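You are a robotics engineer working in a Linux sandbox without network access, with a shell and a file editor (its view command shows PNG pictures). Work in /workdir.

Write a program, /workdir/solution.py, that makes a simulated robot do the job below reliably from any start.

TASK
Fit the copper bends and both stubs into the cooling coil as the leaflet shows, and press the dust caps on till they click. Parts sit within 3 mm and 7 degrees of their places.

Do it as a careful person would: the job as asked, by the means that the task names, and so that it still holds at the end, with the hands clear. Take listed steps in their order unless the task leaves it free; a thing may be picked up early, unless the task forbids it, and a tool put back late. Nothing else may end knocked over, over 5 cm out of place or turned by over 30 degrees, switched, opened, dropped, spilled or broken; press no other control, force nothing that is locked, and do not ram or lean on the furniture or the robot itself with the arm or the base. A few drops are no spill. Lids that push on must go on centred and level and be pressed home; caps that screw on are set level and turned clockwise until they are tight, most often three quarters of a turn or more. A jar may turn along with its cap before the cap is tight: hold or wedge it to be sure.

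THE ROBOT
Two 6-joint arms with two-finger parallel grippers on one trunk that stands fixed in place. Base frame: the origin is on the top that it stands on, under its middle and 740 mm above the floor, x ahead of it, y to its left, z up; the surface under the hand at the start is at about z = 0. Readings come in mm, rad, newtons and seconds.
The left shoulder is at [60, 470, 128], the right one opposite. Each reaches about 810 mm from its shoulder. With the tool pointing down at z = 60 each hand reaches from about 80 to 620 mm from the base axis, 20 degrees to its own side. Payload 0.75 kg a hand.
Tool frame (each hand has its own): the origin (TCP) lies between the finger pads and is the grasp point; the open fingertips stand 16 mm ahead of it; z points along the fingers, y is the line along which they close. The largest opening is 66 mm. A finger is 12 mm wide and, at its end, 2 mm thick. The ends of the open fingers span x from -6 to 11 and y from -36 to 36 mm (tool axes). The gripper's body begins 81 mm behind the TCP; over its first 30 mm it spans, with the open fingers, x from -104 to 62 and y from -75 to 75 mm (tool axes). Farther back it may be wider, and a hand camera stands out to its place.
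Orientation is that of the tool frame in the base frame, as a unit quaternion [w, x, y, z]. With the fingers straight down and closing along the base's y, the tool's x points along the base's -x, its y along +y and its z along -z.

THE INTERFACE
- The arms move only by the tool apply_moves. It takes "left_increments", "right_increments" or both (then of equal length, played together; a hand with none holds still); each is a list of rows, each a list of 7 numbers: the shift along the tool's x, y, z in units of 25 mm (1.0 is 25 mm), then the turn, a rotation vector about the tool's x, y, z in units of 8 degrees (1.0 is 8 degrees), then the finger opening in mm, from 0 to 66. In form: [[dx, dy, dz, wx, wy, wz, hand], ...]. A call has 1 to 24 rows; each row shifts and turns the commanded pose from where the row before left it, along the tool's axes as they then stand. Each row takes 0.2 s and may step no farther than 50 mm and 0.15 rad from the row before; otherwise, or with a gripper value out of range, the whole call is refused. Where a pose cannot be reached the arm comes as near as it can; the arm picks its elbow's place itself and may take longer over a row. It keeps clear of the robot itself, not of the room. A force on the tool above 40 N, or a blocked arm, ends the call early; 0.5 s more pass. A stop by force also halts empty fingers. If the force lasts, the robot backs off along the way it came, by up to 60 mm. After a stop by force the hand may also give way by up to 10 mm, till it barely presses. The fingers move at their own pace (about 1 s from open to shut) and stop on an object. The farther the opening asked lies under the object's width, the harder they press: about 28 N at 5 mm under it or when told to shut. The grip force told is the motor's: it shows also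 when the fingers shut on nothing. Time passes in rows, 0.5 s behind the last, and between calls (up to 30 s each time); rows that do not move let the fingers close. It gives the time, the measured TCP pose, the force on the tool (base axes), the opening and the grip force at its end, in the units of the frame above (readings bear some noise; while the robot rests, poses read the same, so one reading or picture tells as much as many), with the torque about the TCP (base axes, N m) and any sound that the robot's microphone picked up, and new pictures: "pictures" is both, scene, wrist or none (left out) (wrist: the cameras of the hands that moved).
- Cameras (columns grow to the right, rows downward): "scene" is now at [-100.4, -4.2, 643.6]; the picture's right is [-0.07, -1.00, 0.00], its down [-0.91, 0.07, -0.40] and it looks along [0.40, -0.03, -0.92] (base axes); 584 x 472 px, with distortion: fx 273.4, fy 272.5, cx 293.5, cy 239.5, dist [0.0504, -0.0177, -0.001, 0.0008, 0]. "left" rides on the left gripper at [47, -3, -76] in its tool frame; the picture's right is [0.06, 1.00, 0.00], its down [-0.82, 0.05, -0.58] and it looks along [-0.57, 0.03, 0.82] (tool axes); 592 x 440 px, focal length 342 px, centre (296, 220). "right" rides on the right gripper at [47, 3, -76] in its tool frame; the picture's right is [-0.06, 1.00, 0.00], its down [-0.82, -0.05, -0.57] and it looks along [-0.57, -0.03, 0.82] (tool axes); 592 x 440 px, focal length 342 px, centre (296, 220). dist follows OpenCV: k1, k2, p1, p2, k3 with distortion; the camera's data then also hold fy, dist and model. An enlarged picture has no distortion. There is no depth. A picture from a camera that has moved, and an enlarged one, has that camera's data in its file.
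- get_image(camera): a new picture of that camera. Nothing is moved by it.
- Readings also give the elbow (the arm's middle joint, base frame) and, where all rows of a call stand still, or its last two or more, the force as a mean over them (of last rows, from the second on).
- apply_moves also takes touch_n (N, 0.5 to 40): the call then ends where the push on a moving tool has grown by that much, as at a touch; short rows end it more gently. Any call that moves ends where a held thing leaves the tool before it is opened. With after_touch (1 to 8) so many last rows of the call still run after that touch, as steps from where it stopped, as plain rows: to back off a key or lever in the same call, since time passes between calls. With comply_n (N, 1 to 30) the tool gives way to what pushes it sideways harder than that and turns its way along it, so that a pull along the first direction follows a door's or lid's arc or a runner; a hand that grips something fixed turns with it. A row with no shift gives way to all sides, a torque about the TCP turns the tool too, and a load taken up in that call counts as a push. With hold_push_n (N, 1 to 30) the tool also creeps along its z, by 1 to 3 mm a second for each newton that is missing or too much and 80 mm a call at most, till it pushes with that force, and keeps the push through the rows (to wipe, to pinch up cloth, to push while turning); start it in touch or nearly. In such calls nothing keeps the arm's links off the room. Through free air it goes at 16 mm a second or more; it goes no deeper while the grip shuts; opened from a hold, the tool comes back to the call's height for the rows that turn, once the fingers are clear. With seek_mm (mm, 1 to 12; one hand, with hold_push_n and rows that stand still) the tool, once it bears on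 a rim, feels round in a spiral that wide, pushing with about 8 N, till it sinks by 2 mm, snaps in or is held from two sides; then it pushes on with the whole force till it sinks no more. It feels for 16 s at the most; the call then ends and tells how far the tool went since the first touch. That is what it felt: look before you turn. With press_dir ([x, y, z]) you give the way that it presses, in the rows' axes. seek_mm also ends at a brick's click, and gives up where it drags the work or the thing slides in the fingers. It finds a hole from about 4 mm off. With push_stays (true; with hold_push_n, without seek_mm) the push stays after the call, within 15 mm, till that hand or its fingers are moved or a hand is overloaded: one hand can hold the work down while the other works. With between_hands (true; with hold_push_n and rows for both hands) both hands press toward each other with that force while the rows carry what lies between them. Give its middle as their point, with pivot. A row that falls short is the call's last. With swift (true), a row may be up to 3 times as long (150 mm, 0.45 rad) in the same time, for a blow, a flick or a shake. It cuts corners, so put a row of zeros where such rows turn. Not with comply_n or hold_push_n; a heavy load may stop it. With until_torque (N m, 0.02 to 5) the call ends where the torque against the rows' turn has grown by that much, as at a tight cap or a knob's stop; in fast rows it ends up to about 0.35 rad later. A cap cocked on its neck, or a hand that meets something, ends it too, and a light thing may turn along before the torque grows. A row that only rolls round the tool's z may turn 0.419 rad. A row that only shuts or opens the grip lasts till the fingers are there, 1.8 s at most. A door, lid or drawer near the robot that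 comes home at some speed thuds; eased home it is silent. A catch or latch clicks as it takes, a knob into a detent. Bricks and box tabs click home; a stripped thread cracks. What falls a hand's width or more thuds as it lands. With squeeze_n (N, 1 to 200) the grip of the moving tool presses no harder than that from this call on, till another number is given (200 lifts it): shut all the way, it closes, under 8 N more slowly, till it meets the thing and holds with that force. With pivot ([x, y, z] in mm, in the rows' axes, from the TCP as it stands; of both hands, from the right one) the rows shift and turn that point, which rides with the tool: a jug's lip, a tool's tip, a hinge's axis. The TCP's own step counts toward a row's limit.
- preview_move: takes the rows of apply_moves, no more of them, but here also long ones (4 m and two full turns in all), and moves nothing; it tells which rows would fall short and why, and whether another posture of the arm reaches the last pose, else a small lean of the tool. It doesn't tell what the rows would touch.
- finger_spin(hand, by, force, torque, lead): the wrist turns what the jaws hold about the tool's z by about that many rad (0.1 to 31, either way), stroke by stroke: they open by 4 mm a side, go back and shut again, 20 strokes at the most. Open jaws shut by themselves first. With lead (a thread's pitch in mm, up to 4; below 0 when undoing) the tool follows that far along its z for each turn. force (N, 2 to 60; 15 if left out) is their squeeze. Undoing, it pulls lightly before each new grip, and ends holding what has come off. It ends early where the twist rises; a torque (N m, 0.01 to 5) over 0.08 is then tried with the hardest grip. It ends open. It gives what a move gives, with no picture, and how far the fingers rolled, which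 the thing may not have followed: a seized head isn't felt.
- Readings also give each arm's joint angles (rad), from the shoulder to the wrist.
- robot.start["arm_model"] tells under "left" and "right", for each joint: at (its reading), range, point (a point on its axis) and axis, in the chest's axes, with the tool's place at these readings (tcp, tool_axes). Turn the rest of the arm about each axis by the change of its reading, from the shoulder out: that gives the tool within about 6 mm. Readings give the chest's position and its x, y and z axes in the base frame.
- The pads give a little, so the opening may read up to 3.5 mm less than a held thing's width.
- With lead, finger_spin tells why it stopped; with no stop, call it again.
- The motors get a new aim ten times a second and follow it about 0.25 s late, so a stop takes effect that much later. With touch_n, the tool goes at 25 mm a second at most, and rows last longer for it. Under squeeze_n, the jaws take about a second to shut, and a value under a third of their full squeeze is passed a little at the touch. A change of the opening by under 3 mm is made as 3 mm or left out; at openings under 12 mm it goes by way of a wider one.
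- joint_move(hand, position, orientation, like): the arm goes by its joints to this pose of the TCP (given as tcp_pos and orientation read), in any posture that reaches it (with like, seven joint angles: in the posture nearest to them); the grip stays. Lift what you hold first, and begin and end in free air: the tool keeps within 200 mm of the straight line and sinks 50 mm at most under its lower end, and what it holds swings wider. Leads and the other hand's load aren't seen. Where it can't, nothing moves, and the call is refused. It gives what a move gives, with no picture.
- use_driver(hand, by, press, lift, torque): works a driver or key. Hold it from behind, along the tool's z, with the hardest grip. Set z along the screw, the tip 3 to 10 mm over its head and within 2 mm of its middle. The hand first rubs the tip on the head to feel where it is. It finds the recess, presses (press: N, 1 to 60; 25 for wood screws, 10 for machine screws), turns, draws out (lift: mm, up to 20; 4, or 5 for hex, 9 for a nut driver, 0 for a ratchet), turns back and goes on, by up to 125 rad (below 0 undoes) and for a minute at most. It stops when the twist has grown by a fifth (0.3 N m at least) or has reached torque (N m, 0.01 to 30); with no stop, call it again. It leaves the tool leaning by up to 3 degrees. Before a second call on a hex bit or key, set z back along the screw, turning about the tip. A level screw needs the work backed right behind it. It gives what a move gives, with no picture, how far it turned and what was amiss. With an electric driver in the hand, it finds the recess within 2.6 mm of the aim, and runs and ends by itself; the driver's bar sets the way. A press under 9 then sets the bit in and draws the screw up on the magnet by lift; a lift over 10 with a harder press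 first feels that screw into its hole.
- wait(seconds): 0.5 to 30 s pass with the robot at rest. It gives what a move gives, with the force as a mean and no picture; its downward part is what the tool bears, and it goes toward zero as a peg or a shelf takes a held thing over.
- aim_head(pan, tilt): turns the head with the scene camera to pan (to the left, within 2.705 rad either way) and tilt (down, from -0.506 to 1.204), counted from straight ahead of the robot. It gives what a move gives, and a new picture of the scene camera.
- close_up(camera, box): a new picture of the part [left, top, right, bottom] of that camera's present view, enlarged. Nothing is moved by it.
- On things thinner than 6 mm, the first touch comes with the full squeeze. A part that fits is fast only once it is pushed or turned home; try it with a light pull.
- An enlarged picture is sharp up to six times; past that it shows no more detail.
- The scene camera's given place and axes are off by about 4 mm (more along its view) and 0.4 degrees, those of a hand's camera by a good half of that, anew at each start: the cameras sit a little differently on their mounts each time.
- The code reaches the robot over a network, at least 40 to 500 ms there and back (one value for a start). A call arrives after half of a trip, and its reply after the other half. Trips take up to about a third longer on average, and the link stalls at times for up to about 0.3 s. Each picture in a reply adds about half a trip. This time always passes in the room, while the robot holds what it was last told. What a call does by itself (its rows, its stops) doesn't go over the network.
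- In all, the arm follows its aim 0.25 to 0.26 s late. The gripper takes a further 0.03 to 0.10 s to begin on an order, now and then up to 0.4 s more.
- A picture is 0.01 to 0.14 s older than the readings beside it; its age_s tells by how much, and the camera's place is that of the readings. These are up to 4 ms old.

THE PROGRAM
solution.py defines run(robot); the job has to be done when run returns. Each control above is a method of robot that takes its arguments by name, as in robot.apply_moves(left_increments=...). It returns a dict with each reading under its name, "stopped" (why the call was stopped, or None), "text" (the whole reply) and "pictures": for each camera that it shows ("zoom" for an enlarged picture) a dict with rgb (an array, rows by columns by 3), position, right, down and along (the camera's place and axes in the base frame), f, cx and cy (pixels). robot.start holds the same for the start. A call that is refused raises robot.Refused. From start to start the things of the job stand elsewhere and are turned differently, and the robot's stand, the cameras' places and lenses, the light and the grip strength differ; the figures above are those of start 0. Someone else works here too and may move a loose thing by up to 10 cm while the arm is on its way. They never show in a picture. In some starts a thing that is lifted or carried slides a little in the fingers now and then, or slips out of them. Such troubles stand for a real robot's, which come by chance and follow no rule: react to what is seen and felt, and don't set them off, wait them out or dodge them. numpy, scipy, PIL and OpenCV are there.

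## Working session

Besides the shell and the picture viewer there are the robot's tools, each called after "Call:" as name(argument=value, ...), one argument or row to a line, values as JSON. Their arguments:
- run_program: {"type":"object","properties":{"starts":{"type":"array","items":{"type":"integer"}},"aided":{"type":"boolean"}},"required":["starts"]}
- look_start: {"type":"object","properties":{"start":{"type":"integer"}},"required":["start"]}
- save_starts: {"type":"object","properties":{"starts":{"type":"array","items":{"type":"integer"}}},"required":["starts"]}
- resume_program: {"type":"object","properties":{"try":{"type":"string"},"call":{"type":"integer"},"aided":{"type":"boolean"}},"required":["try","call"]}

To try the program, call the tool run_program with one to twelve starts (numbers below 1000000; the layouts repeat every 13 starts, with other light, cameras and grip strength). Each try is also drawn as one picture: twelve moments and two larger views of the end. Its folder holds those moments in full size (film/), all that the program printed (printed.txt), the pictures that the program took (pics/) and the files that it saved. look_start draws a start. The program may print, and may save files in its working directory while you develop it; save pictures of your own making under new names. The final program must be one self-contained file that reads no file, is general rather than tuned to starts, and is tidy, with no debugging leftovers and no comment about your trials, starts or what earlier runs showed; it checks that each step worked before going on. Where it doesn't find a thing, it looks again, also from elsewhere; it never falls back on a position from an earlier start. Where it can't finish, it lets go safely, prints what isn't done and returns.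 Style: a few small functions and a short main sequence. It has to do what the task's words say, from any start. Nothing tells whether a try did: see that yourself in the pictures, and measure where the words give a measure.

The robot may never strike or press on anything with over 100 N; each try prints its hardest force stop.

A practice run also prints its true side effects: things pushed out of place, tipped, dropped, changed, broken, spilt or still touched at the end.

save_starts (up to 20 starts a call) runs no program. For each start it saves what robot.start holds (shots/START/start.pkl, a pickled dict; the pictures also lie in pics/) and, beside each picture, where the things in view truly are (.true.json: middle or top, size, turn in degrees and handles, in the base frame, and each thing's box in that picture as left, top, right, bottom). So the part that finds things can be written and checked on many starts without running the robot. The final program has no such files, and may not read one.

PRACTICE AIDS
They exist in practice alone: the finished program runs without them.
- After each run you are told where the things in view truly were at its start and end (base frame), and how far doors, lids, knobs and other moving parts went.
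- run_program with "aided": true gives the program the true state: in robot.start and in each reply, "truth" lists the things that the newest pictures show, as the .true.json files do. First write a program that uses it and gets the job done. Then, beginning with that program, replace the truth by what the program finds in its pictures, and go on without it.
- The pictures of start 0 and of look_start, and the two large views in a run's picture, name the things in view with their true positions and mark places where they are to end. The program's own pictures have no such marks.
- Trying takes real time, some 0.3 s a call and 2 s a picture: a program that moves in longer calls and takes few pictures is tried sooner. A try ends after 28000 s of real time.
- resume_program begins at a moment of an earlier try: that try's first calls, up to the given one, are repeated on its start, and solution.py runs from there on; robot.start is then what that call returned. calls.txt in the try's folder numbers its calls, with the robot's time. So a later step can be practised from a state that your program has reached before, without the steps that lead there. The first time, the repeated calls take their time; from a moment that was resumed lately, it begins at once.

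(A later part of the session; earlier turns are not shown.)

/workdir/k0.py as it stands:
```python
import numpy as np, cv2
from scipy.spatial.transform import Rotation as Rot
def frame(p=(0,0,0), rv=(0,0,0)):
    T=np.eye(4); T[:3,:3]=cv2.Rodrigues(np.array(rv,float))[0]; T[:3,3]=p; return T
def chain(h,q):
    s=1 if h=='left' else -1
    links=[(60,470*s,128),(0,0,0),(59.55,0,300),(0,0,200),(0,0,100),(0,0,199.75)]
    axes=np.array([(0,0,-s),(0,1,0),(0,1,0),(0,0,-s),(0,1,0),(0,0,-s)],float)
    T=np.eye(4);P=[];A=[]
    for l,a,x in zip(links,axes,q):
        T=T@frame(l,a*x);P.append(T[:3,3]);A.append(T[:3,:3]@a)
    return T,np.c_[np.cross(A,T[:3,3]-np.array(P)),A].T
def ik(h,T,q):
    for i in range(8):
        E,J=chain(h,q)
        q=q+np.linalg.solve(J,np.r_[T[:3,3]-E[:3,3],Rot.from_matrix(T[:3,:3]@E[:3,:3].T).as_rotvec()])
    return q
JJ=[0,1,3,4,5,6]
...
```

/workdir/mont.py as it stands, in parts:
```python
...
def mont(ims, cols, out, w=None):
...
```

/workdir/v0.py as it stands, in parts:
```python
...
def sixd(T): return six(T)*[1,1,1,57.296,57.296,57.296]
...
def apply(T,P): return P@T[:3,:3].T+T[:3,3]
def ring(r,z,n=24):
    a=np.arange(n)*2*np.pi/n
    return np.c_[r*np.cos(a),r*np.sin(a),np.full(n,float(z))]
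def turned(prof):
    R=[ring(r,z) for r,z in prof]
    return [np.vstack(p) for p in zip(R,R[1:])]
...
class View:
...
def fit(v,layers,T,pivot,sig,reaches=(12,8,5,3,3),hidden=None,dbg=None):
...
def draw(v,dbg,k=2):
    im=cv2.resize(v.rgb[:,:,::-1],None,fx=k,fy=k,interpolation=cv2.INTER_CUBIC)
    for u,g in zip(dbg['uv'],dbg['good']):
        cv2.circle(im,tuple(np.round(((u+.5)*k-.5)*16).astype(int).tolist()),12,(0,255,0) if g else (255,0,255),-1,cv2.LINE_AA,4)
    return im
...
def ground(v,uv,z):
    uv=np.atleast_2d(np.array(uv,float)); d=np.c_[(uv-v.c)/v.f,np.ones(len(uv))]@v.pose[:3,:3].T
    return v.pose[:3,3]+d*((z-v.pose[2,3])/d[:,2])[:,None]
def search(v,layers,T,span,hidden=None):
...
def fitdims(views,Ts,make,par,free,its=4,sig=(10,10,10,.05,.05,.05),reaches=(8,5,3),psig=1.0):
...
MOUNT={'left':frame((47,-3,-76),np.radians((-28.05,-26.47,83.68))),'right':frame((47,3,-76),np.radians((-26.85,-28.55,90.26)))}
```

Call:
run_program(
  starts=[2,17],
  aided=true,
)

```text
start 2: the program ran to its end; ended at 223 s after 141 calls; force stops 0; side effects: none; picture: runs/007_start2/film.png
truly, at the start (base frame, mm): narrow coil bend middle [226.0, 371.0, 35.0], turned -92.0 degrees; narrow coil bend middle [272.0, 369.0, 35.0], turned -92.0 degrees; narrow coil bend middle [318.0, 367.0, 35.0], turned -92.0 degrees; narrow coil bend middle [363.0, 365.0, 35.0], turned -92.0 degrees; narrow coil bend middle [104.0, -197.0, 35.0], turned -98.0 degrees; narrow coil bend middle [149.0, -203.0, 35.0], turned -98.0 degrees; wide coil bend middle [195.0, -209.0, 37.0], turned -98.0 degrees; inlet stub middle [337.0, 85.0, 36.0], turned 13.0 degrees; wide outlet stub middle [354.0, -124.0, 31.0], turned -25.0 degrees; red dust cap middle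 [389.0, -74.0, 9.0], turned 125.0 degrees; blue dust cap middle [157.0, -321.0, 9.0], turned 35.0 degrees; finned cooling coil middle [223.0, 74.0, 62.0], turned -90.0 degrees; leaflet middle [550.0, 201.0, 133.0], turned -91.0 degrees; drilled kitting block middle [172.0, -206.0, 10.0], turned -8.0 degrees; drilled kitting block middle [295.0, 368.0, 10.0], turned -2.0 degrees
truly, at the end (base frame, mm): narrow coil bend middle [226.0, 371.0, 35.0], turned -92.0 degrees; narrow coil bend middle [272.0, 369.0, 35.0], turned -92.0 degrees; narrow coil bend middle [318.0, 367.0, 35.0], turned -92.0 degrees; narrow coil bend middle [363.0, 365.0, 35.0], turned -92.0 degrees; narrow coil bend middle [104.0, -197.0, 35.0], turned -98.0 degrees; narrow coil bend middle [149.0, -203.0, 35.0], turned -98.0 degrees; wide coil bend middle [195.0, -209.0, 37.0], turned -98.0 degrees; inlet stub middle [337.0, 85.0, 36.0], turned 13.0 degrees; wide outlet stub middle [354.0, -124.0, 31.0], turned -25.0 degrees; red dust cap middle [389.0, -74.0, 9.0], turned 125.0 degrees; blue dust cap middle [157.0, -321.0, 9.0], turned 35.0 degrees; finned cooling coil middle [223.0, 74.0, 62.0], turned -90.0 degrees; drilled kitting block middle [295.0, 368.0, 10.0], turned -2.0 degrees; leaflet middle [550.0, 201.0, 133.0], turned -91.0 degrees; drilled kitting block middle [172.0, -206.0, 10.0], turned -8.0 degrees
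a [ 1.46 -0.25  2.15 -2.79  0.19  2.67] [1.78 2.49 1.85 1.36 2.45 2.65] [-0.26  0.48 -0.55] [0.71 0.56 0.77]
b [ 3.77  2.41 -1.54 -4.15  4.32  5.05] [1.2  2.65 1.78 1.27 3.18 1.98] [-0.67  0.01 -0.43] [0.56 0.7  0.89]
[-0.22 -7.06 -4.91 -7.46 -0.55  3.2 ]
[ 0.11 -7.6  -3.24 -7.47 -1.67  3.54]
[-1.22 -6.61 -3.81 -4.99 -0.67  0.59]

start 17: the program ran to its end; ended at 226 s after 141 calls; force stops 0; side effects: none; picture: runs/007_start17/film.png
truly, at the start (base frame, mm): narrow coil bend middle [224.0, 385.0, 35.0], turned -110.0 degrees; narrow coil bend middle [267.0, 370.0, 35.0], turned -110.0 degrees; narrow coil bend middle [310.0, 354.0, 35.0], turned -110.0 degrees; narrow coil bend middle [354.0, 339.0, 35.0], turned -110.0 degrees; narrow coil bend middle [192.0, -246.0, 35.0], turned -74.0 degrees; narrow coil bend middle [236.0, -234.0, 35.0], turned -74.0 degrees; wide coil bend middle [280.0, -221.0, 37.0], turned -74.0 degrees; inlet stub middle [366.0, -236.0, 36.0], turned -20.0 degrees; wide outlet stub middle [386.0, -57.0, 31.0], turned 71.0 degrees; red dust cap middle [488.0, -190.0, 9.0], turned 129.0 degrees; blue dust cap middle [322.0, -42.0, 9.0], turned 168.0 degrees; finned cooling coil middle [223.0, 74.0, 62.0], turned -90.0 degrees; leaflet middle [537.0, 101.0, 133.0], turned -97.0 degrees; drilled kitting block middle [258.0, -228.0, 10.0], turned 16.0 degrees; drilled kitting block middle [289.0, 362.0, 10.0], turned -20.0 degrees
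truly, at the end (base frame, mm): narrow coil bend middle [224.0, 385.0, 35.0], turned -110.0 degrees; narrow coil bend middle [267.0, 370.0, 35.0], turned -110.0 degrees; narrow coil bend middle [310.0, 354.0, 35.0], turned -110.0 degrees; narrow coil bend middle [354.0, 339.0, 35.0], turned -110.0 degrees; narrow coil bend middle [192.0, -246.0, 35.0], turned -74.0 degrees; narrow coil bend middle [236.0, -234.0, 35.0], turned -74.0 degrees; wide coil bend middle [280.0, -221.0, 37.0], turned -74.0 degrees; inlet stub middle [366.0, -236.0, 36.0], turned -20.0 degrees; wide outlet stub middle [386.0, -57.0, 31.0], turned 71.0 degrees; red dust cap middle [488.0, -190.0, 9.0], turned 129.0 degrees; blue dust cap middle [322.0, -42.0, 9.0], turned 168.0 degrees; finned cooling coil middle [223.0, 74.0, 62.0], turned -90.0 degrees; drilled kitting block middle [289.0, 362.0, 10.0], turned -20.0 degrees; drilled kitting block middle [258.0, -228.0, 10.0], turned 16.0 degrees; leaflet middle [537.0, 101.0, 133.0], turned -97.0 degrees
a [ 2.4   1.    2.31 -5.6   0.55  1.96] [0.96 1.66 1.63 1.69 1.62 1.58] [-0.08  0.59 -1.06] [0.43 0.44 0.39]
b [ 2.49  1.44  0.25 -4.75  3.83  2.42] [1.16 1.18 1.29 1.43 1.58 2.7 ] [-0.34  0.63 -0.61] [0.4  0.44 0.42]
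[-0.98 -6.53 -3.9  -8.89  0.35  2.56]
[  0.26  -5.21  -4.87 -10.33   2.46   3.91]
[  0.63  -5.11  -5.32 -10.33   2.82   4.27]
```

```bash
cd /workdir; python3 t9.py 007_start2 007_start17 2>/dev/null
```

```text
joint 0 k Nm/rad -39.5 zero at -2.3 resid 0.184
joint 1 k Nm/rad -80.3 zero at 1.6 resid 0.498
joint 2 k Nm/rad -157.2 zero at 1.5 resid 0.916
joint 3 k Nm/rad -21.4 zero at 3.6 resid 0.171
joint 4 k Nm/rad -70.6 zero at -3.2 resid 0.585
joint 5 k Nm/rad -11.3 zero at -3.1 resid 0.056
stair+ [ 1.81  7.67  9.66  7.39 -1.95 -0.9 ] [0.6  1.72 0.94 0.84 1.78 1.08] stair- [ -8.33 -11.78  -5.8    1.91  -2.86  -4.89] [1.88 1.56 1.72 2.52 2.99 2.43]
wait [[ 0.21 -0.77  3.94  0.51 -1.23  0.19]
 [ 0.33 -0.54  1.67 -0.   -1.13  0.34]
 [-1.33  0.99 -0.57  2.48  1.   -2.95]]
hop 0 1 [0.67 9.1  9.12 7.45 0.85 2.68] [2.31 1.25 1.78 1.18 2.44 0.74]
hop 0 -1 [ -8.57  -9.59    nan   0.07  -2.32 -10.98] [1.46 1.79  nan 1.6  1.85 1.12]
hop 1 1 [ 1.55 11.86 10.03  5.94  2.03  4.14] [1.22 1.6  2.97 0.9  1.47 1.29]
hop 1 -1 [-8.57 -9.75 -8.77  2.01 -4.44 -6.43] [0.86 0.2  3.79 1.7  2.66 2.65]
hop 2 1 [ 2.69  9.34 11.41  7.29  1.54  4.76] [1.15 1.65 1.08 2.6  2.33 1.4 ]
hop 2 -1 [-10.03 -10.28  -7.3    3.4   -5.63  -9.99] [1.33 0.45 1.43 0.86 1.57 2.76]
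hop 3 1 [ 1.54 10.56  8.49  6.54  1.45  3.02] [1.44 0.61 2.22 1.2  2.31 3.41]
hop 3 -1 [-8.91 -9.11 -7.32  3.11 -2.45 -7.56] [0.96 1.36 2.69 1.81 2.42 0.44]
relax [ 0.42  0.64  0.6   0.16 -0.08  0.98] [0.89 1.15 0.93 2.11 2.23 1.69]
joint 0 k Nm/rad -42.7 zero at -2.3 resid 0.183
joint 1 k Nm/rad -73.8 zero at 0.9 resid 0.463
joint 2 k Nm/rad -134.0 zero at 0.9 resid 0.716
joint 3 k Nm/rad -24.1 zero at 4.8 resid 0.174
joint 4 k Nm/rad -41.8 zero at -4.5 resid 0.512
joint 5 k Nm/rad -13.7 zero at -3.1 resid 0.059
stair+ [ 2.28  7.08  7.75 10.03 -1.26 -0.64] [0.8  1.44 1.21 1.49 2.22 0.65] stair- [ -7.22 -10.88  -6.64   4.04  -2.73  -3.82] [1.42 1.07 1.61 2.16 2.36 2.12]
wait [[ 0.33 -0.54  1.67 -0.   -1.13  0.34]
 [ 1.24  1.33 -0.97 -1.44  2.1   1.34]
 [ 0.37  0.09 -0.45 -0.    0.36  0.37]]
hop 0 1 [3.47 8.19 9.46 7.4  1.5  4.5 ] [0.98 0.83 1.65 1.1  2.71 1.21]
hop 0 -1 [ -9.17 -11.8     nan   1.62  -5.3   -9.91] [1.61 2.23  nan 2.47 1.4  0.43]
hop 1 1 [ 3.56  7.53 10.93  7.72 -0.2   3.67] [1.28 1.94 1.81 0.69 0.6  1.25]
hop 1 -1 [ -9.02 -11.14  -6.31   2.55  -3.76  -8.14] [0.92 0.86 0.24 0.9  1.21 1.07]
hop 2 1 [4.39 9.84 8.24 6.47 3.22 4.3 ] [0.09 1.51 0.48 0.88 1.95 2.23]
hop 2 -1 [-10.08  -7.13  -8.05   2.34  -3.82 -10.08] [1.57 0.57 2.19 1.24 1.91 2.21]
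hop 3 1 [2.8  9.62 9.43 7.23 1.04 1.01] [1.64 1.   2.28 1.53 1.87 1.81]
hop 3 -1 [-8.98 -9.55 -7.88  1.5  -4.71 -9.18] [0.36 1.58 2.01 1.71 1.16 2.88]
relax [0.55 0.9  0.85 0.98 1.1  0.27] [0.93 1.22 1.03 3.1  1.53 1.43]
```

```bash
cd /workdir; cat >> k0.py <<'EOF'
def qmeas(h,r):
    q=np.array(r[h+'_joint angles'])[JJ]; T,J=chain(h,q); J=J[:3]
    return q+J.T@np.linalg.solve(J@J.T+1e4*np.eye(3),np.array(r[h+'_tcp_pos'])-T[:3,3])
EOF
sed -i "s/q=ik(h,H.pose(None,h,r),np.array(r\[h+'_joint angles'\])\[JJ\])/q=qmeas(h,r)/" t9.py
cat >> t9.py <<'EOF'
    for n,kw,r,tag in log:
        if tag=='wait': print(r['clock'],r[h+'_tcp_pos'],r[h+'_orientation'],r[h+'_joint angles'],r[h+'_force'],r[h+'_ft_torque'],r['chest position'])
    F=np.array([l[2][h+'_force']+l[2][h+'_ft_torque'] for l in log[3:]]); A=np.c_[E,np.ones(len(E))]
    X=np.linalg.lstsq(A,F,rcond=None)[0]; print(X.T*np.array([1,1,1,100,100,100])[:,None],(A@X-F).std(0))
    Jm=J.copy(); Jm[:3]/=1000; print(np.linalg.inv(Jm.T)[:3]); print(Jm.T@X[:6].T*1000)
EOF
python3 t9.py 007_start17 2>/dev/null
```

```text
joint 0 k Nm/rad -42.8 zero at -2.5 resid 0.184
joint 1 k Nm/rad -75.1 zero at 0.6 resid 0.452
joint 2 k Nm/rad -135.4 zero at 1.2 resid 0.726
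joint 3 k Nm/rad -25.0 zero at 5.1 resid 0.174
joint 4 k Nm/rad -52.1 zero at -4.5 resid 0.504
joint 5 k Nm/rad -13.7 zero at -2.1 resid 0.059
stair+ [ 2.1   6.83  8.01 10.33 -1.62 -0.1 ] [0.9  1.14 0.89 1.61 1.76 0.83] stair- [ -7.22 -11.19  -6.23   4.08  -3.38  -2.77] [1.36 1.14 1.41 1.98 2.33 2.75]
wait [[ 0.24  0.27  0.62  0.13  0.28  0.  ]
 [ 0.34  0.22  0.37  0.19  0.14  0.  ]
 [ 0.28 -0.12  0.02  0.14 -0.19  0.  ]]
hop 0 1 [3.07 7.67 9.68 8.24 0.74 5.57] [1.27 1.31 1.4  1.24 2.25 1.56]
hop 0 -1 [ -9.62 -11.93    nan   2.21  -5.16  -9.82] [1.46 1.86  nan 2.31 1.65 0.71]
hop 1 1 [ 3.32  7.77 10.68  7.35 -0.12  4.95] [1.22 2.13 1.84 0.47 0.41 1.58]
hop 1 -1 [ -8.59 -11.57  -5.39   2.63  -3.96  -6.7 ] [1.05 0.2  0.23 0.89 2.09 1.67]
hop 2 1 [3.3  9.62 8.19 7.08 2.74 4.18] [0.2  1.45 0.71 1.21 1.46 0.9 ]
hop 2 -1 [-10.15  -7.83  -7.57   3.09  -4.37  -9.2 ] [1.45 0.96 2.12 0.55 1.73 2.23]
hop 3 1 [3.23 9.25 9.36 6.95 0.66 2.33] [0.93 0.83 2.31 1.05 1.42 1.49]
hop 3 -1 [-9.45 -9.56 -7.6   1.94 -4.78 -7.91] [0.66 1.53 1.93 1.44 1.27 2.07]
relax [0.49 1.02 0.75 0.63 0.9  0.31] [0.78 1.21 0.71 3.28 1.66 1.51]
171.5 [249.0, 150.8, 203.6] [0.006, 0.706, 0.708, 0.003] [1.042, 0.035, 0.0, 1.609, -0.009, 1.489, -0.527] [0.8, 2.4, 1.4] [-0.1, -0.09, -0.1] [-0.1, -0.0, 128.1]
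173.1 [248.8, 150.8, 203.4] [0.005, 0.706, 0.708, 0.004] [1.042, 0.035, 0.0, 1.609, -0.009, 1.489, -0.527] [-0.6, 2.5, 1.2] [-0.06, -0.08, -0.09] [-0.1, -0.0, 128.1]
174.6 [248.7, 150.7, 203.5] [0.005, 0.706, 0.708, 0.004] [1.042, 0.037, 0.0, 1.611, -0.009, 1.489, -0.527] [0.1, 1.1, -0.8] [-0.07, -0.05, -0.1] [-0.1, -0.0, 128.1]
[[ 0.08 -0.15  0.16  0.08  0.23  0.06  0.27]
 [ 0.13  0.31 -0.31 -0.01 -0.38 -0.06 -0.17]
 [-0.02  0.09  0.24  0.07  0.11  0.02 -0.7 ]
 [-0.22 -0.15 -0.28  0.92 -0.7   0.01 -7.3 ]
 [ 0.04 -0.22 -0.02 -0.93 -0.6   0.1   3.9 ]
 [-0.22 -0.1  -0.33 -0.73 -0.16 -1.13  0.87]] [0.87 1.43 0.94 0.09 0.06 0.05]
[[-2.63  1.13 -1.42 -0.89 -0.3  -2.48]
 [-1.04 -2.88  3.61 -0.35 -0.93 -0.78]
 [-0.   -1.11 -2.15  0.    3.17 -0.77]]
[[ -36.7    -6.39    8.56  -10.65    1.87    4.87]
 [   3.99  -33.79  -66.1   -13.99  -33.54   -3.38]
 [  30.73   74.68 -151.44  -20.03 -156.78  -24.8 ]
 [ -20.25    5.39  -23.53  -30.57  -28.72  -11.64]
 [  13.95   68.49  -52.11    2.05  -84.16  -15.27]
 [  -1.98    0.11   -2.69   -3.97    1.52  -10.77]]
```

```bash
cd /workdir
cat >> v0.py <<'EOF'
def bend(a=19,hs=26,zr=13,rr=7.5,r=6.35,th=.8):
    leg=turned([(r-.7,0),(r,.7),(r,hs)])+[np.vstack([ring(rr-.4,zr-th),ring(rr,zr),ring(rr-.4,zr+th)])]
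    arch=[apply(frame((0,0,hs),(0,-t,0)),ring(r,0)+[a,0,0]) for t in np.linspace(0,np.pi,15)]
    return [([p+[x,0,0] for x in (-a,a) for p in leg]+[np.vstack(p) for p in zip(arch,arch[1:])],warmth)]
def collar(zr=13,rr=7.5,th=.8): return [np.vstack([ring(rr-.4,zr-th),ring(rr,zr),ring(rr-.4,zr+th)])]
def inlet(r=6.35,zr=13,rr=7.5,z1=30,z2=50,rh=11,ch=.8):
    return [(turned([(r-ch,0),(r,ch),(r,72-ch),(r-ch,72)])+collar(zr,rr)+[np.vstack([ring(rh,z1,6),ring(rh,z2,6)])],warmth)]
def outlet(r=6.35,zr=13,rr=7.5,z1=22,z2=30,R=9.5,ch=.8):
    return [(turned([(r-ch,0),(r,ch),(r,z1),(R,z2),(R,62-ch),(R-ch,62)])+collar(zr,rr),warmth)]
def cap(r=9,lip=.4,hl=2.5,ch=1.5,H=17,feat=warmth):
    return [(turned([(r+lip,0),(r+lip,hl),(r,hl+1),(r,H-ch),(r-ch,H)]),feat)]
EOF
cat > t10.py <<'EOF'
from v0 import *; import pickle,time; from mont import mont
out=pickle.load(open('runs/002_start0/probe0.pkl','rb'))
log=pickle.load(open('runs/004_start6/log.pkl','rb'))
Z=[View(l[2]['pictures']['zoom']) for l in log if l[0]=='close_up']
S=[View(out[k]['pictures']['zoom']) for k in (6,7,8,9)]
def at(x,y,z,yaw): return frame((x,y,z),(0,0,np.radians(yaw)))
ims=[]
def do(make,par,free,obs):
    views=[];Ts=[];L=make(**par)
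    for v,T in obs:
        T=search(v,L,T,130 if v in Z else 30); T=search(v,L,T,20)
        best=max((fit(v,L,T@at(0,0,0,y),T@frame((0,0,30)),[10,10,10,.02,.02,.2],reaches=(20,12,8,5,3)) for y in ((0,20,40) if make is inlet else (0,))),key=lambda t:t[1])
        views.append(v);Ts.append(best[0])
    D=fitdims(views,Ts,make,par,free,its=4,sig=(3,3,3,.01,.01,.1),reaches=(12,8,8))
    for v,d in zip(views,D):
        c=d['uv'].mean(0); w=max(np.ptp(d['uv'],axis=0))*.65; k=330/(2*w); im=draw(v,d,k)
        ims.append(cv2.getRectSubPix(im,(330,330),tuple((c*k).tolist())))
do(bend,dict(hs=26,zr=13,rr=7.5,r=6.35),['hs','rr','r'],[(Z[2],at(192,291,8,-52)),(S[3],at(75,278,8,-97)),(S[3],at(167,266,8,-97)),(S[2],at(94,-298,8,-84))])
do(bend,dict(a=24,hs=26),['a','hs'],[(S[2],at(140,-294,8,-84))])
do(inlet,dict(r=6.35,zr=13,rr=7.5,z1=30,z2=50,rh=11),['r','zr','rr','z1','z2','rh'],[(Z[3],at(370,-236,0,95)),(S[2],at(248,-250,0,29))])
do(outlet,dict(r=6.35,zr=13,rr=7.5,z1=22,z2=30,R=9.5),['r','zr','rr','z1','z2','R'],[(Z[4],at(427,-43,0,95)),(Z[3],at(427,-43,0,95))])
do(cap,dict(r=9,lip=.4,ch=1.5),['r','lip','ch'],[(Z[5],at(512,-133,0,95)),(S[2],at(206,-403,0,95))])
do(cap,dict(r=12,feat=cool),['r'],[(S[1],at(236,-131,0,95))])
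mont(ims,5,'tmp/a.png')
EOF
python3 t10.py | awk 'NR%4==0'
```

```text
{'hs': 26.17, 'zr': 13, 'rr': 7.47, 'r': 6.22} [0.49, 0.67, 0.64, 0.63]
{'a': 23.72, 'hs': 26.08} [0.65]
{'r': 6.37, 'zr': 13.13, 'rr': 7.64, 'z1': 29.4, 'z2': 49.09, 'rh': 10.97} [0.82, 0.91]
{'r': 6.38, 'zr': 13.62, 'rr': 7.76, 'z1': 20.63, 'z2': 28.69, 'R': 9.57} [0.94, 0.93]
{'r': 8.98, 'lip': 0.39, 'ch': 1.63} [0.94, 1.0]
{'r': 12.05, 'feat': <function cool at 0x7fc3eeeb1bc0>} [0.91]
```

View /workdir/tmp/a.png

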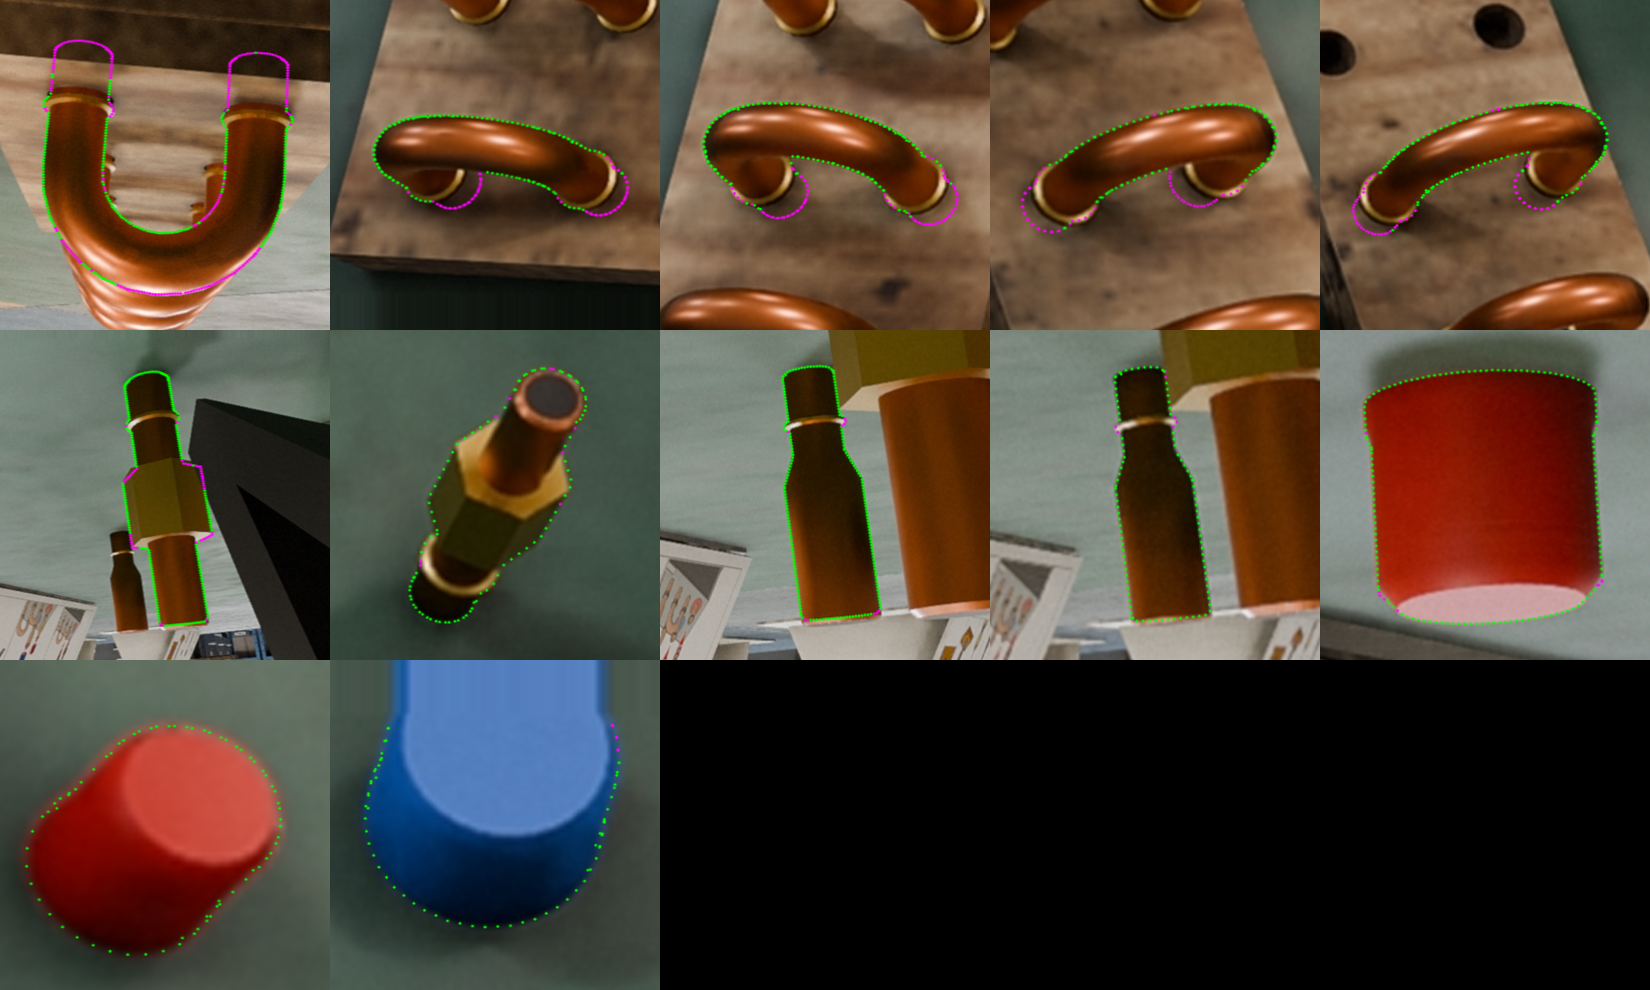

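```bash
cd /workdir
cat > t11.py <<'EOF'
from v0 import *; import pickle,time; from mont import mont
def dark(c): return -np.log(c.sum(-1)+30)
def fing(op=66,xt=5,xf=5,yt=1.5,xi=8.5,yo=11,y0=0.0,yi=0.):
    p=np.array([(xt,y0,16),(-xf,y0,16),(xt,yt,16),(-xf,yt,16),(xi,yi,-30),(-xi,yi,-30),(19,yo,-30),(-19,yo+8,-30)])
    return [([(p+[0,op/2,0])*[1,s,1] for s in (1,-1)],dark)]
views=[];Ts=[]
pics=[(h,pickle.load(open(f'shots/{s}/start.pkl','rb'))['pictures'][h]) for s in range(13) for h in ('left','right')]
for h,p in pics:
    v=View(p,MOUNT[h]); v.hid=np.zeros((440,592),np.uint8); v.hid[:,:30]=v.hid[:,-30:]=255; v.hid[300:]=255; v.hid[225:,:130]=v.hid[225:,-130:]=255
    T=search(v,fing(),np.eye(4),20,v.hid)
    T,q=fit(v,fing(),np.eye(4),v.pose,[3,3,5,.004,.004,.004],reaches=(25,20,12,8,5,3),hidden=v.hid); views.append(v);Ts.append(T)
par=dict(xt=5,xf=5,yt=1.5,xi=8.5,yo=11,y0=0.,yi=0.)
for k in range(3):
    D=fitdims(views,Ts,fing,par,['xf','yt','xi','yo'],its=2,sig=(3,3,3,.0002,.0002,.0002))
X=np.array([sixd(T) for T in Ts]); print(X.mean(0),X.std(0),X[::2].mean(0),X[1::2].mean(0))
for st in (2,17,20):
    log=pickle.load(open(f'runs/005_start{st}/log.pkl','rb'))
    for h in ('left','right'):
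        o=[]
        for r in [l[2] for l in log if l[3]=='fing' and h in l[2]['pictures']][:4]:
            v=View(r['pictures'][h],MOUNT[h]); hid=np.zeros((440,592),np.uint8); hid[205:]=255
            T,q=fit(v,fing(r[h+'_opening'],**par),np.eye(4),v.pose,[3,3,5,.0002,.0002,.002],reaches=(25,20,12,8,5,3),hidden=hid); o.append(T[:3,3])
        print(st,h,*o)
mont([draw(v,d,1) for v,d in list(zip(views,D))[2:6]],2,'tmp/a.png')
out=pickle.load(open('runs/002_start0/probe0.pkl','rb'))
V=[View(out[k]['pictures']['zoom']) for k in range(1,10)]
print('leaflet bottom',ground(V[2],(100,377),5),ground(V[3],(458,432),5),'top',ground(V[0],(25,19),265),ground(V[1],(590,81),265))
for s,px in ((2,[(300,390),(272,390),(328,390),(300,372)]),(6,[(294,403),(270,403),(318,403),(294,388)])):
    v=View(pickle.load(open(f'shots/{s}/start.pkl','rb'))['pictures']['scene']); print(ground(v,px,5))
v=View(pickle.load(open(f'shots/1/start.pkl','rb'))['pictures']['scene']); print(ground(v,[(284,282),(312,282),(254,471),(347,471),(164,243),(140,283),(150,227)],10))
EOF
python3 t11.py | cut -c1-250
```

```text
{'xt': 5, 'xf': 4.05, 'yt': 5.28, 'xi': 10.09, 'yo': 10.48, 'y0': 0.0, 'yi': 0.0} [0.56, 0.44, 0.51, 0.53, 0.48, 0.43, 0.49, 0.47, 0.44, 0.46, 0.45, 0.55, 0.45, 0.5, 0.44, 0.48, 0.47, 0.46, 0.51, 0.45, 0.45, 0.42, 0.4, 0.47, 0.46, 0.55]
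{'xt': 5, 'xf': 3.73, 'yt': 6.26, 'xi': 10.77, 'yo': 9.9, 'y0': 0.0, 'yi': 0.0} [0.88, 0.76, 0.92, 0.83, 0.88, 0.74, 0.82, 0.91, 0.84, 0.83, 0.85, 0.88, 0.81, 0.92, 0.67, 0.83, 0.81, 0.87, 0.9, 0.82, 0.79, 0.75, 0.7, 0.85, 0.73, 0.88]
{'xt': 5, 'xf': 3.67, 'yt': 6.47, 'xi': 11.03, 'yo': 9.59, 'y0': 0.0, 'yi': 0.0} [0.86, 0.93, 0.9, 0.89, 0.94, 0.88, 0.88, 0.93, 0.94, 0.88, 0.92, 0.94, 0.9, 0.94, 0.79, 0.92, 0.9, 0.95, 0.9, 0.86, 0.94, 0.91, 0.8, 0.95, 0.81, 0.88]
{'xt': 5, 'xf': 3.67, 'yt': 6.44, 'xi': 11.17, 'yo': 9.35, 'y0': 0.0, 'yi': 0.0} [0.85, 0.94, 0.9, 0.91, 0.94, 0.9, 0.9, 0.93, 0.94, 0.89, 0.94, 0.92, 0.9, 0.93, 0.8, 0.93, 0.91, 0.95, 0.88, 0.86, 0.94, 0.94, 0.82, 0.95, 0.87, 0.85]
{'xt': 5, 'xf': 3.7, 'yt': 6.35, 'xi': 11.25, 'yo': 9.18, 'y0': 0.0, 'yi': 0.0} [0.84, 0.94, 0.89, 0.91, 0.95, 0.92, 0.91, 0.93, 0.94, 0.89, 0.93, 0.92, 0.91, 0.94, 0.79, 0.95, 0.9, 0.94, 0.88, 0.86, 0.94, 0.94, 0.83, 0.95, 0.88, 0.84]
{'xt': 5, 'xf': 3.72, 'yt': 6.24, 'xi': 11.31, 'yo': 9.02, 'y0': 0.0, 'yi': 0.0} [0.84, 0.94, 0.89, 0.91, 0.94, 0.93, 0.91, 0.93, 0.94, 0.89, 0.95, 0.91, 0.91, 0.94, 0.79, 0.94, 0.9, 0.94, 0.86, 0.86, 0.94, 0.95, 0.83, 0.95, 0.87, 0.83]
[ 2.32 -0.17 -0.55 -0.    0.11  0.01] [1.58 1.4  2.23 0.03 0.02 0.03] [ 2.35 -0.38 -0.31  0.01  0.11  0.01] [ 2.3   0.03 -0.79 -0.02  0.11  0.  ]
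2 left [ 2.92 -0.82 -1.99] [ 3.29 -0.86 -2.42] [ 3.39 -0.86 -2.21] [ 3.46 -0.88 -2.27]
2 right [ 3.42 -0.63 -1.97] [ 2.54  3.62 -2.22] [ 3.43 -0.48 -1.02] [ 3.94 -0.67 -2.21]
17 left [-1.07  0.64  3.22] [-0.72  0.7   2.85] [-0.72  0.84  3.25] [0.7  0.69 1.61]
17 right [1.11 1.33 1.51] [1.31 1.31 1.62] [1.88 1.43 1.21] [1.65 1.31 0.97]
20 left [ 3.14 -0.02  0.76] [ 3.31 -0.11 -0.02] [3.11 0.1  1.13] [ 4.44  0.03 -0.39]
20 right [2.   2.87 0.12] [1.51 2.27 2.4 ] [2.07 2.37 1.56] [2.25 2.21 1.51]
leaflet bottom [[368.12 230.65   5.  ]] [[ 307.35 -184.49    5.  ]] top [[515.42 205.1  265.  ]] [[ 452.68 -205.26  265.  ]]
[[  5.97  -5.42   5.  ]
 [  3.21  49.33   5.  ]
 [  8.73 -60.16   5.  ]
 [ 38.76  -4.2    5.  ]]
[[  2.5   -2.19   5.  ]
 [  2.51  49.93   5.  ]
 [  2.5  -54.3    5.  ]
 [ 31.12  -2.26   5.  ]]
[[  21.68   32.74   10.  ]
 [  25.44  -39.08   10.  ]
 [-362.12   67.89   10.  ]
 [-352.33 -118.63   10.  ]
 [ 111.12  366.28   10.  ]
 [  -0.24  401.33   10.  ]
 [ 156.21  416.87   10.  ]]
```

View /workdir/tmp/a.png

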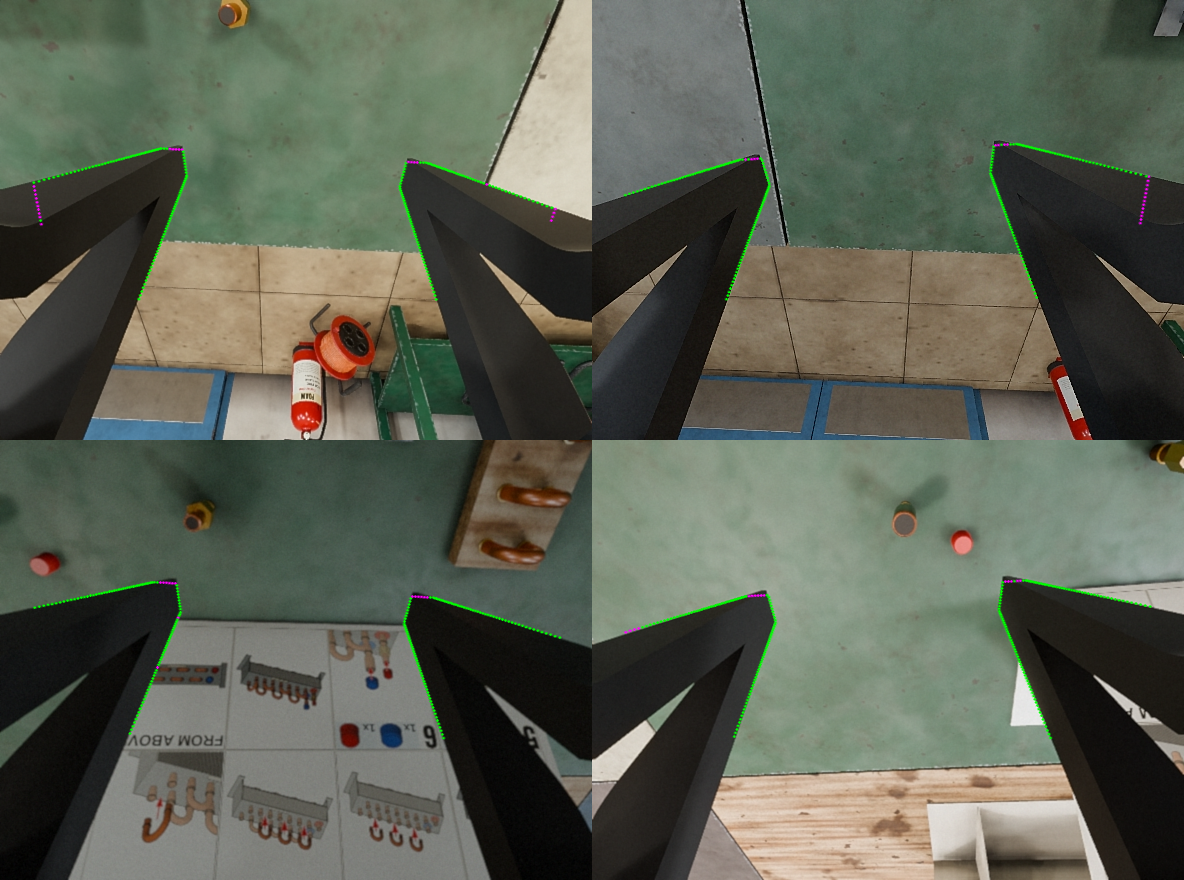

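```bash
cd /workdir; python3 - <<'EOF'
s=open('t11.py').read()
s=s.replace("xt=5,xf=5,yt=1.5,xi=8.5,yo=11","xt=8,xf=1.5,yt=1.8,xi=9,yo=12").replace("['xf','yt','xi','yo']","['xf','xi','yo']")
s=s[:s.index("out=pickle.load")]
open('t11.py','w').write(s)
EOF
python3 t11.py | cut -c1-250 | tail -8
```

```text
{'xt': 8, 'xf': 1.94, 'yt': 1.8, 'xi': 9.78, 'yo': 14.55, 'y0': 0.0, 'yi': 0.0} [0.97, 1.0, 1.0, 1.0, 1.0, 1.0, 1.0, 1.0, 1.0, 1.0, 1.0, 1.0, 1.0, 1.0, 1.0, 0.99, 1.0, 1.0, 0.99, 1.0, 1.0, 1.0, 0.99, 1.0, 1.0, 0.97]
[ 0.65 -0.16 -0.6  -0.   -0.21  0.03] [1.58 1.4  2.23 0.1  0.04 0.05] [ 0.68 -0.35 -0.38 -0.09 -0.21  0.04] [ 0.63  0.03 -0.82  0.08 -0.2   0.02]
2 left [ 1.24 -0.8  -1.85] [ 1.62 -0.87 -2.4 ] [ 1.67 -0.89 -1.99] [ 1.78 -0.88 -2.4 ]
2 right [ 1.73 -0.63 -1.9 ] [ 1.92 -0.56 -2.02] [ 1.87 -0.49 -1.35] [ 2.26 -0.64 -2.31]
17 left [-2.72  0.64  3.27] [-2.43  0.68  2.88] [-2.2   0.78  3.  ] [-1.13  0.62  1.16]
17 right [-0.56  1.32  1.59] [-0.38  1.32  1.7 ] [-0.08  1.42  1.1 ] [0.32 1.4  0.58]
20 left [ 1.4  -0.05  0.76] [ 1.7  -0.12  0.03] [ 2.42 -0.3  -1.35] [ 2.17  0.06 -0.39]
20 right [0.38 2.9  0.01] [-0.18  2.28  2.46] [0.49 2.42 1.06] [0.91 2.26 0.45]
```

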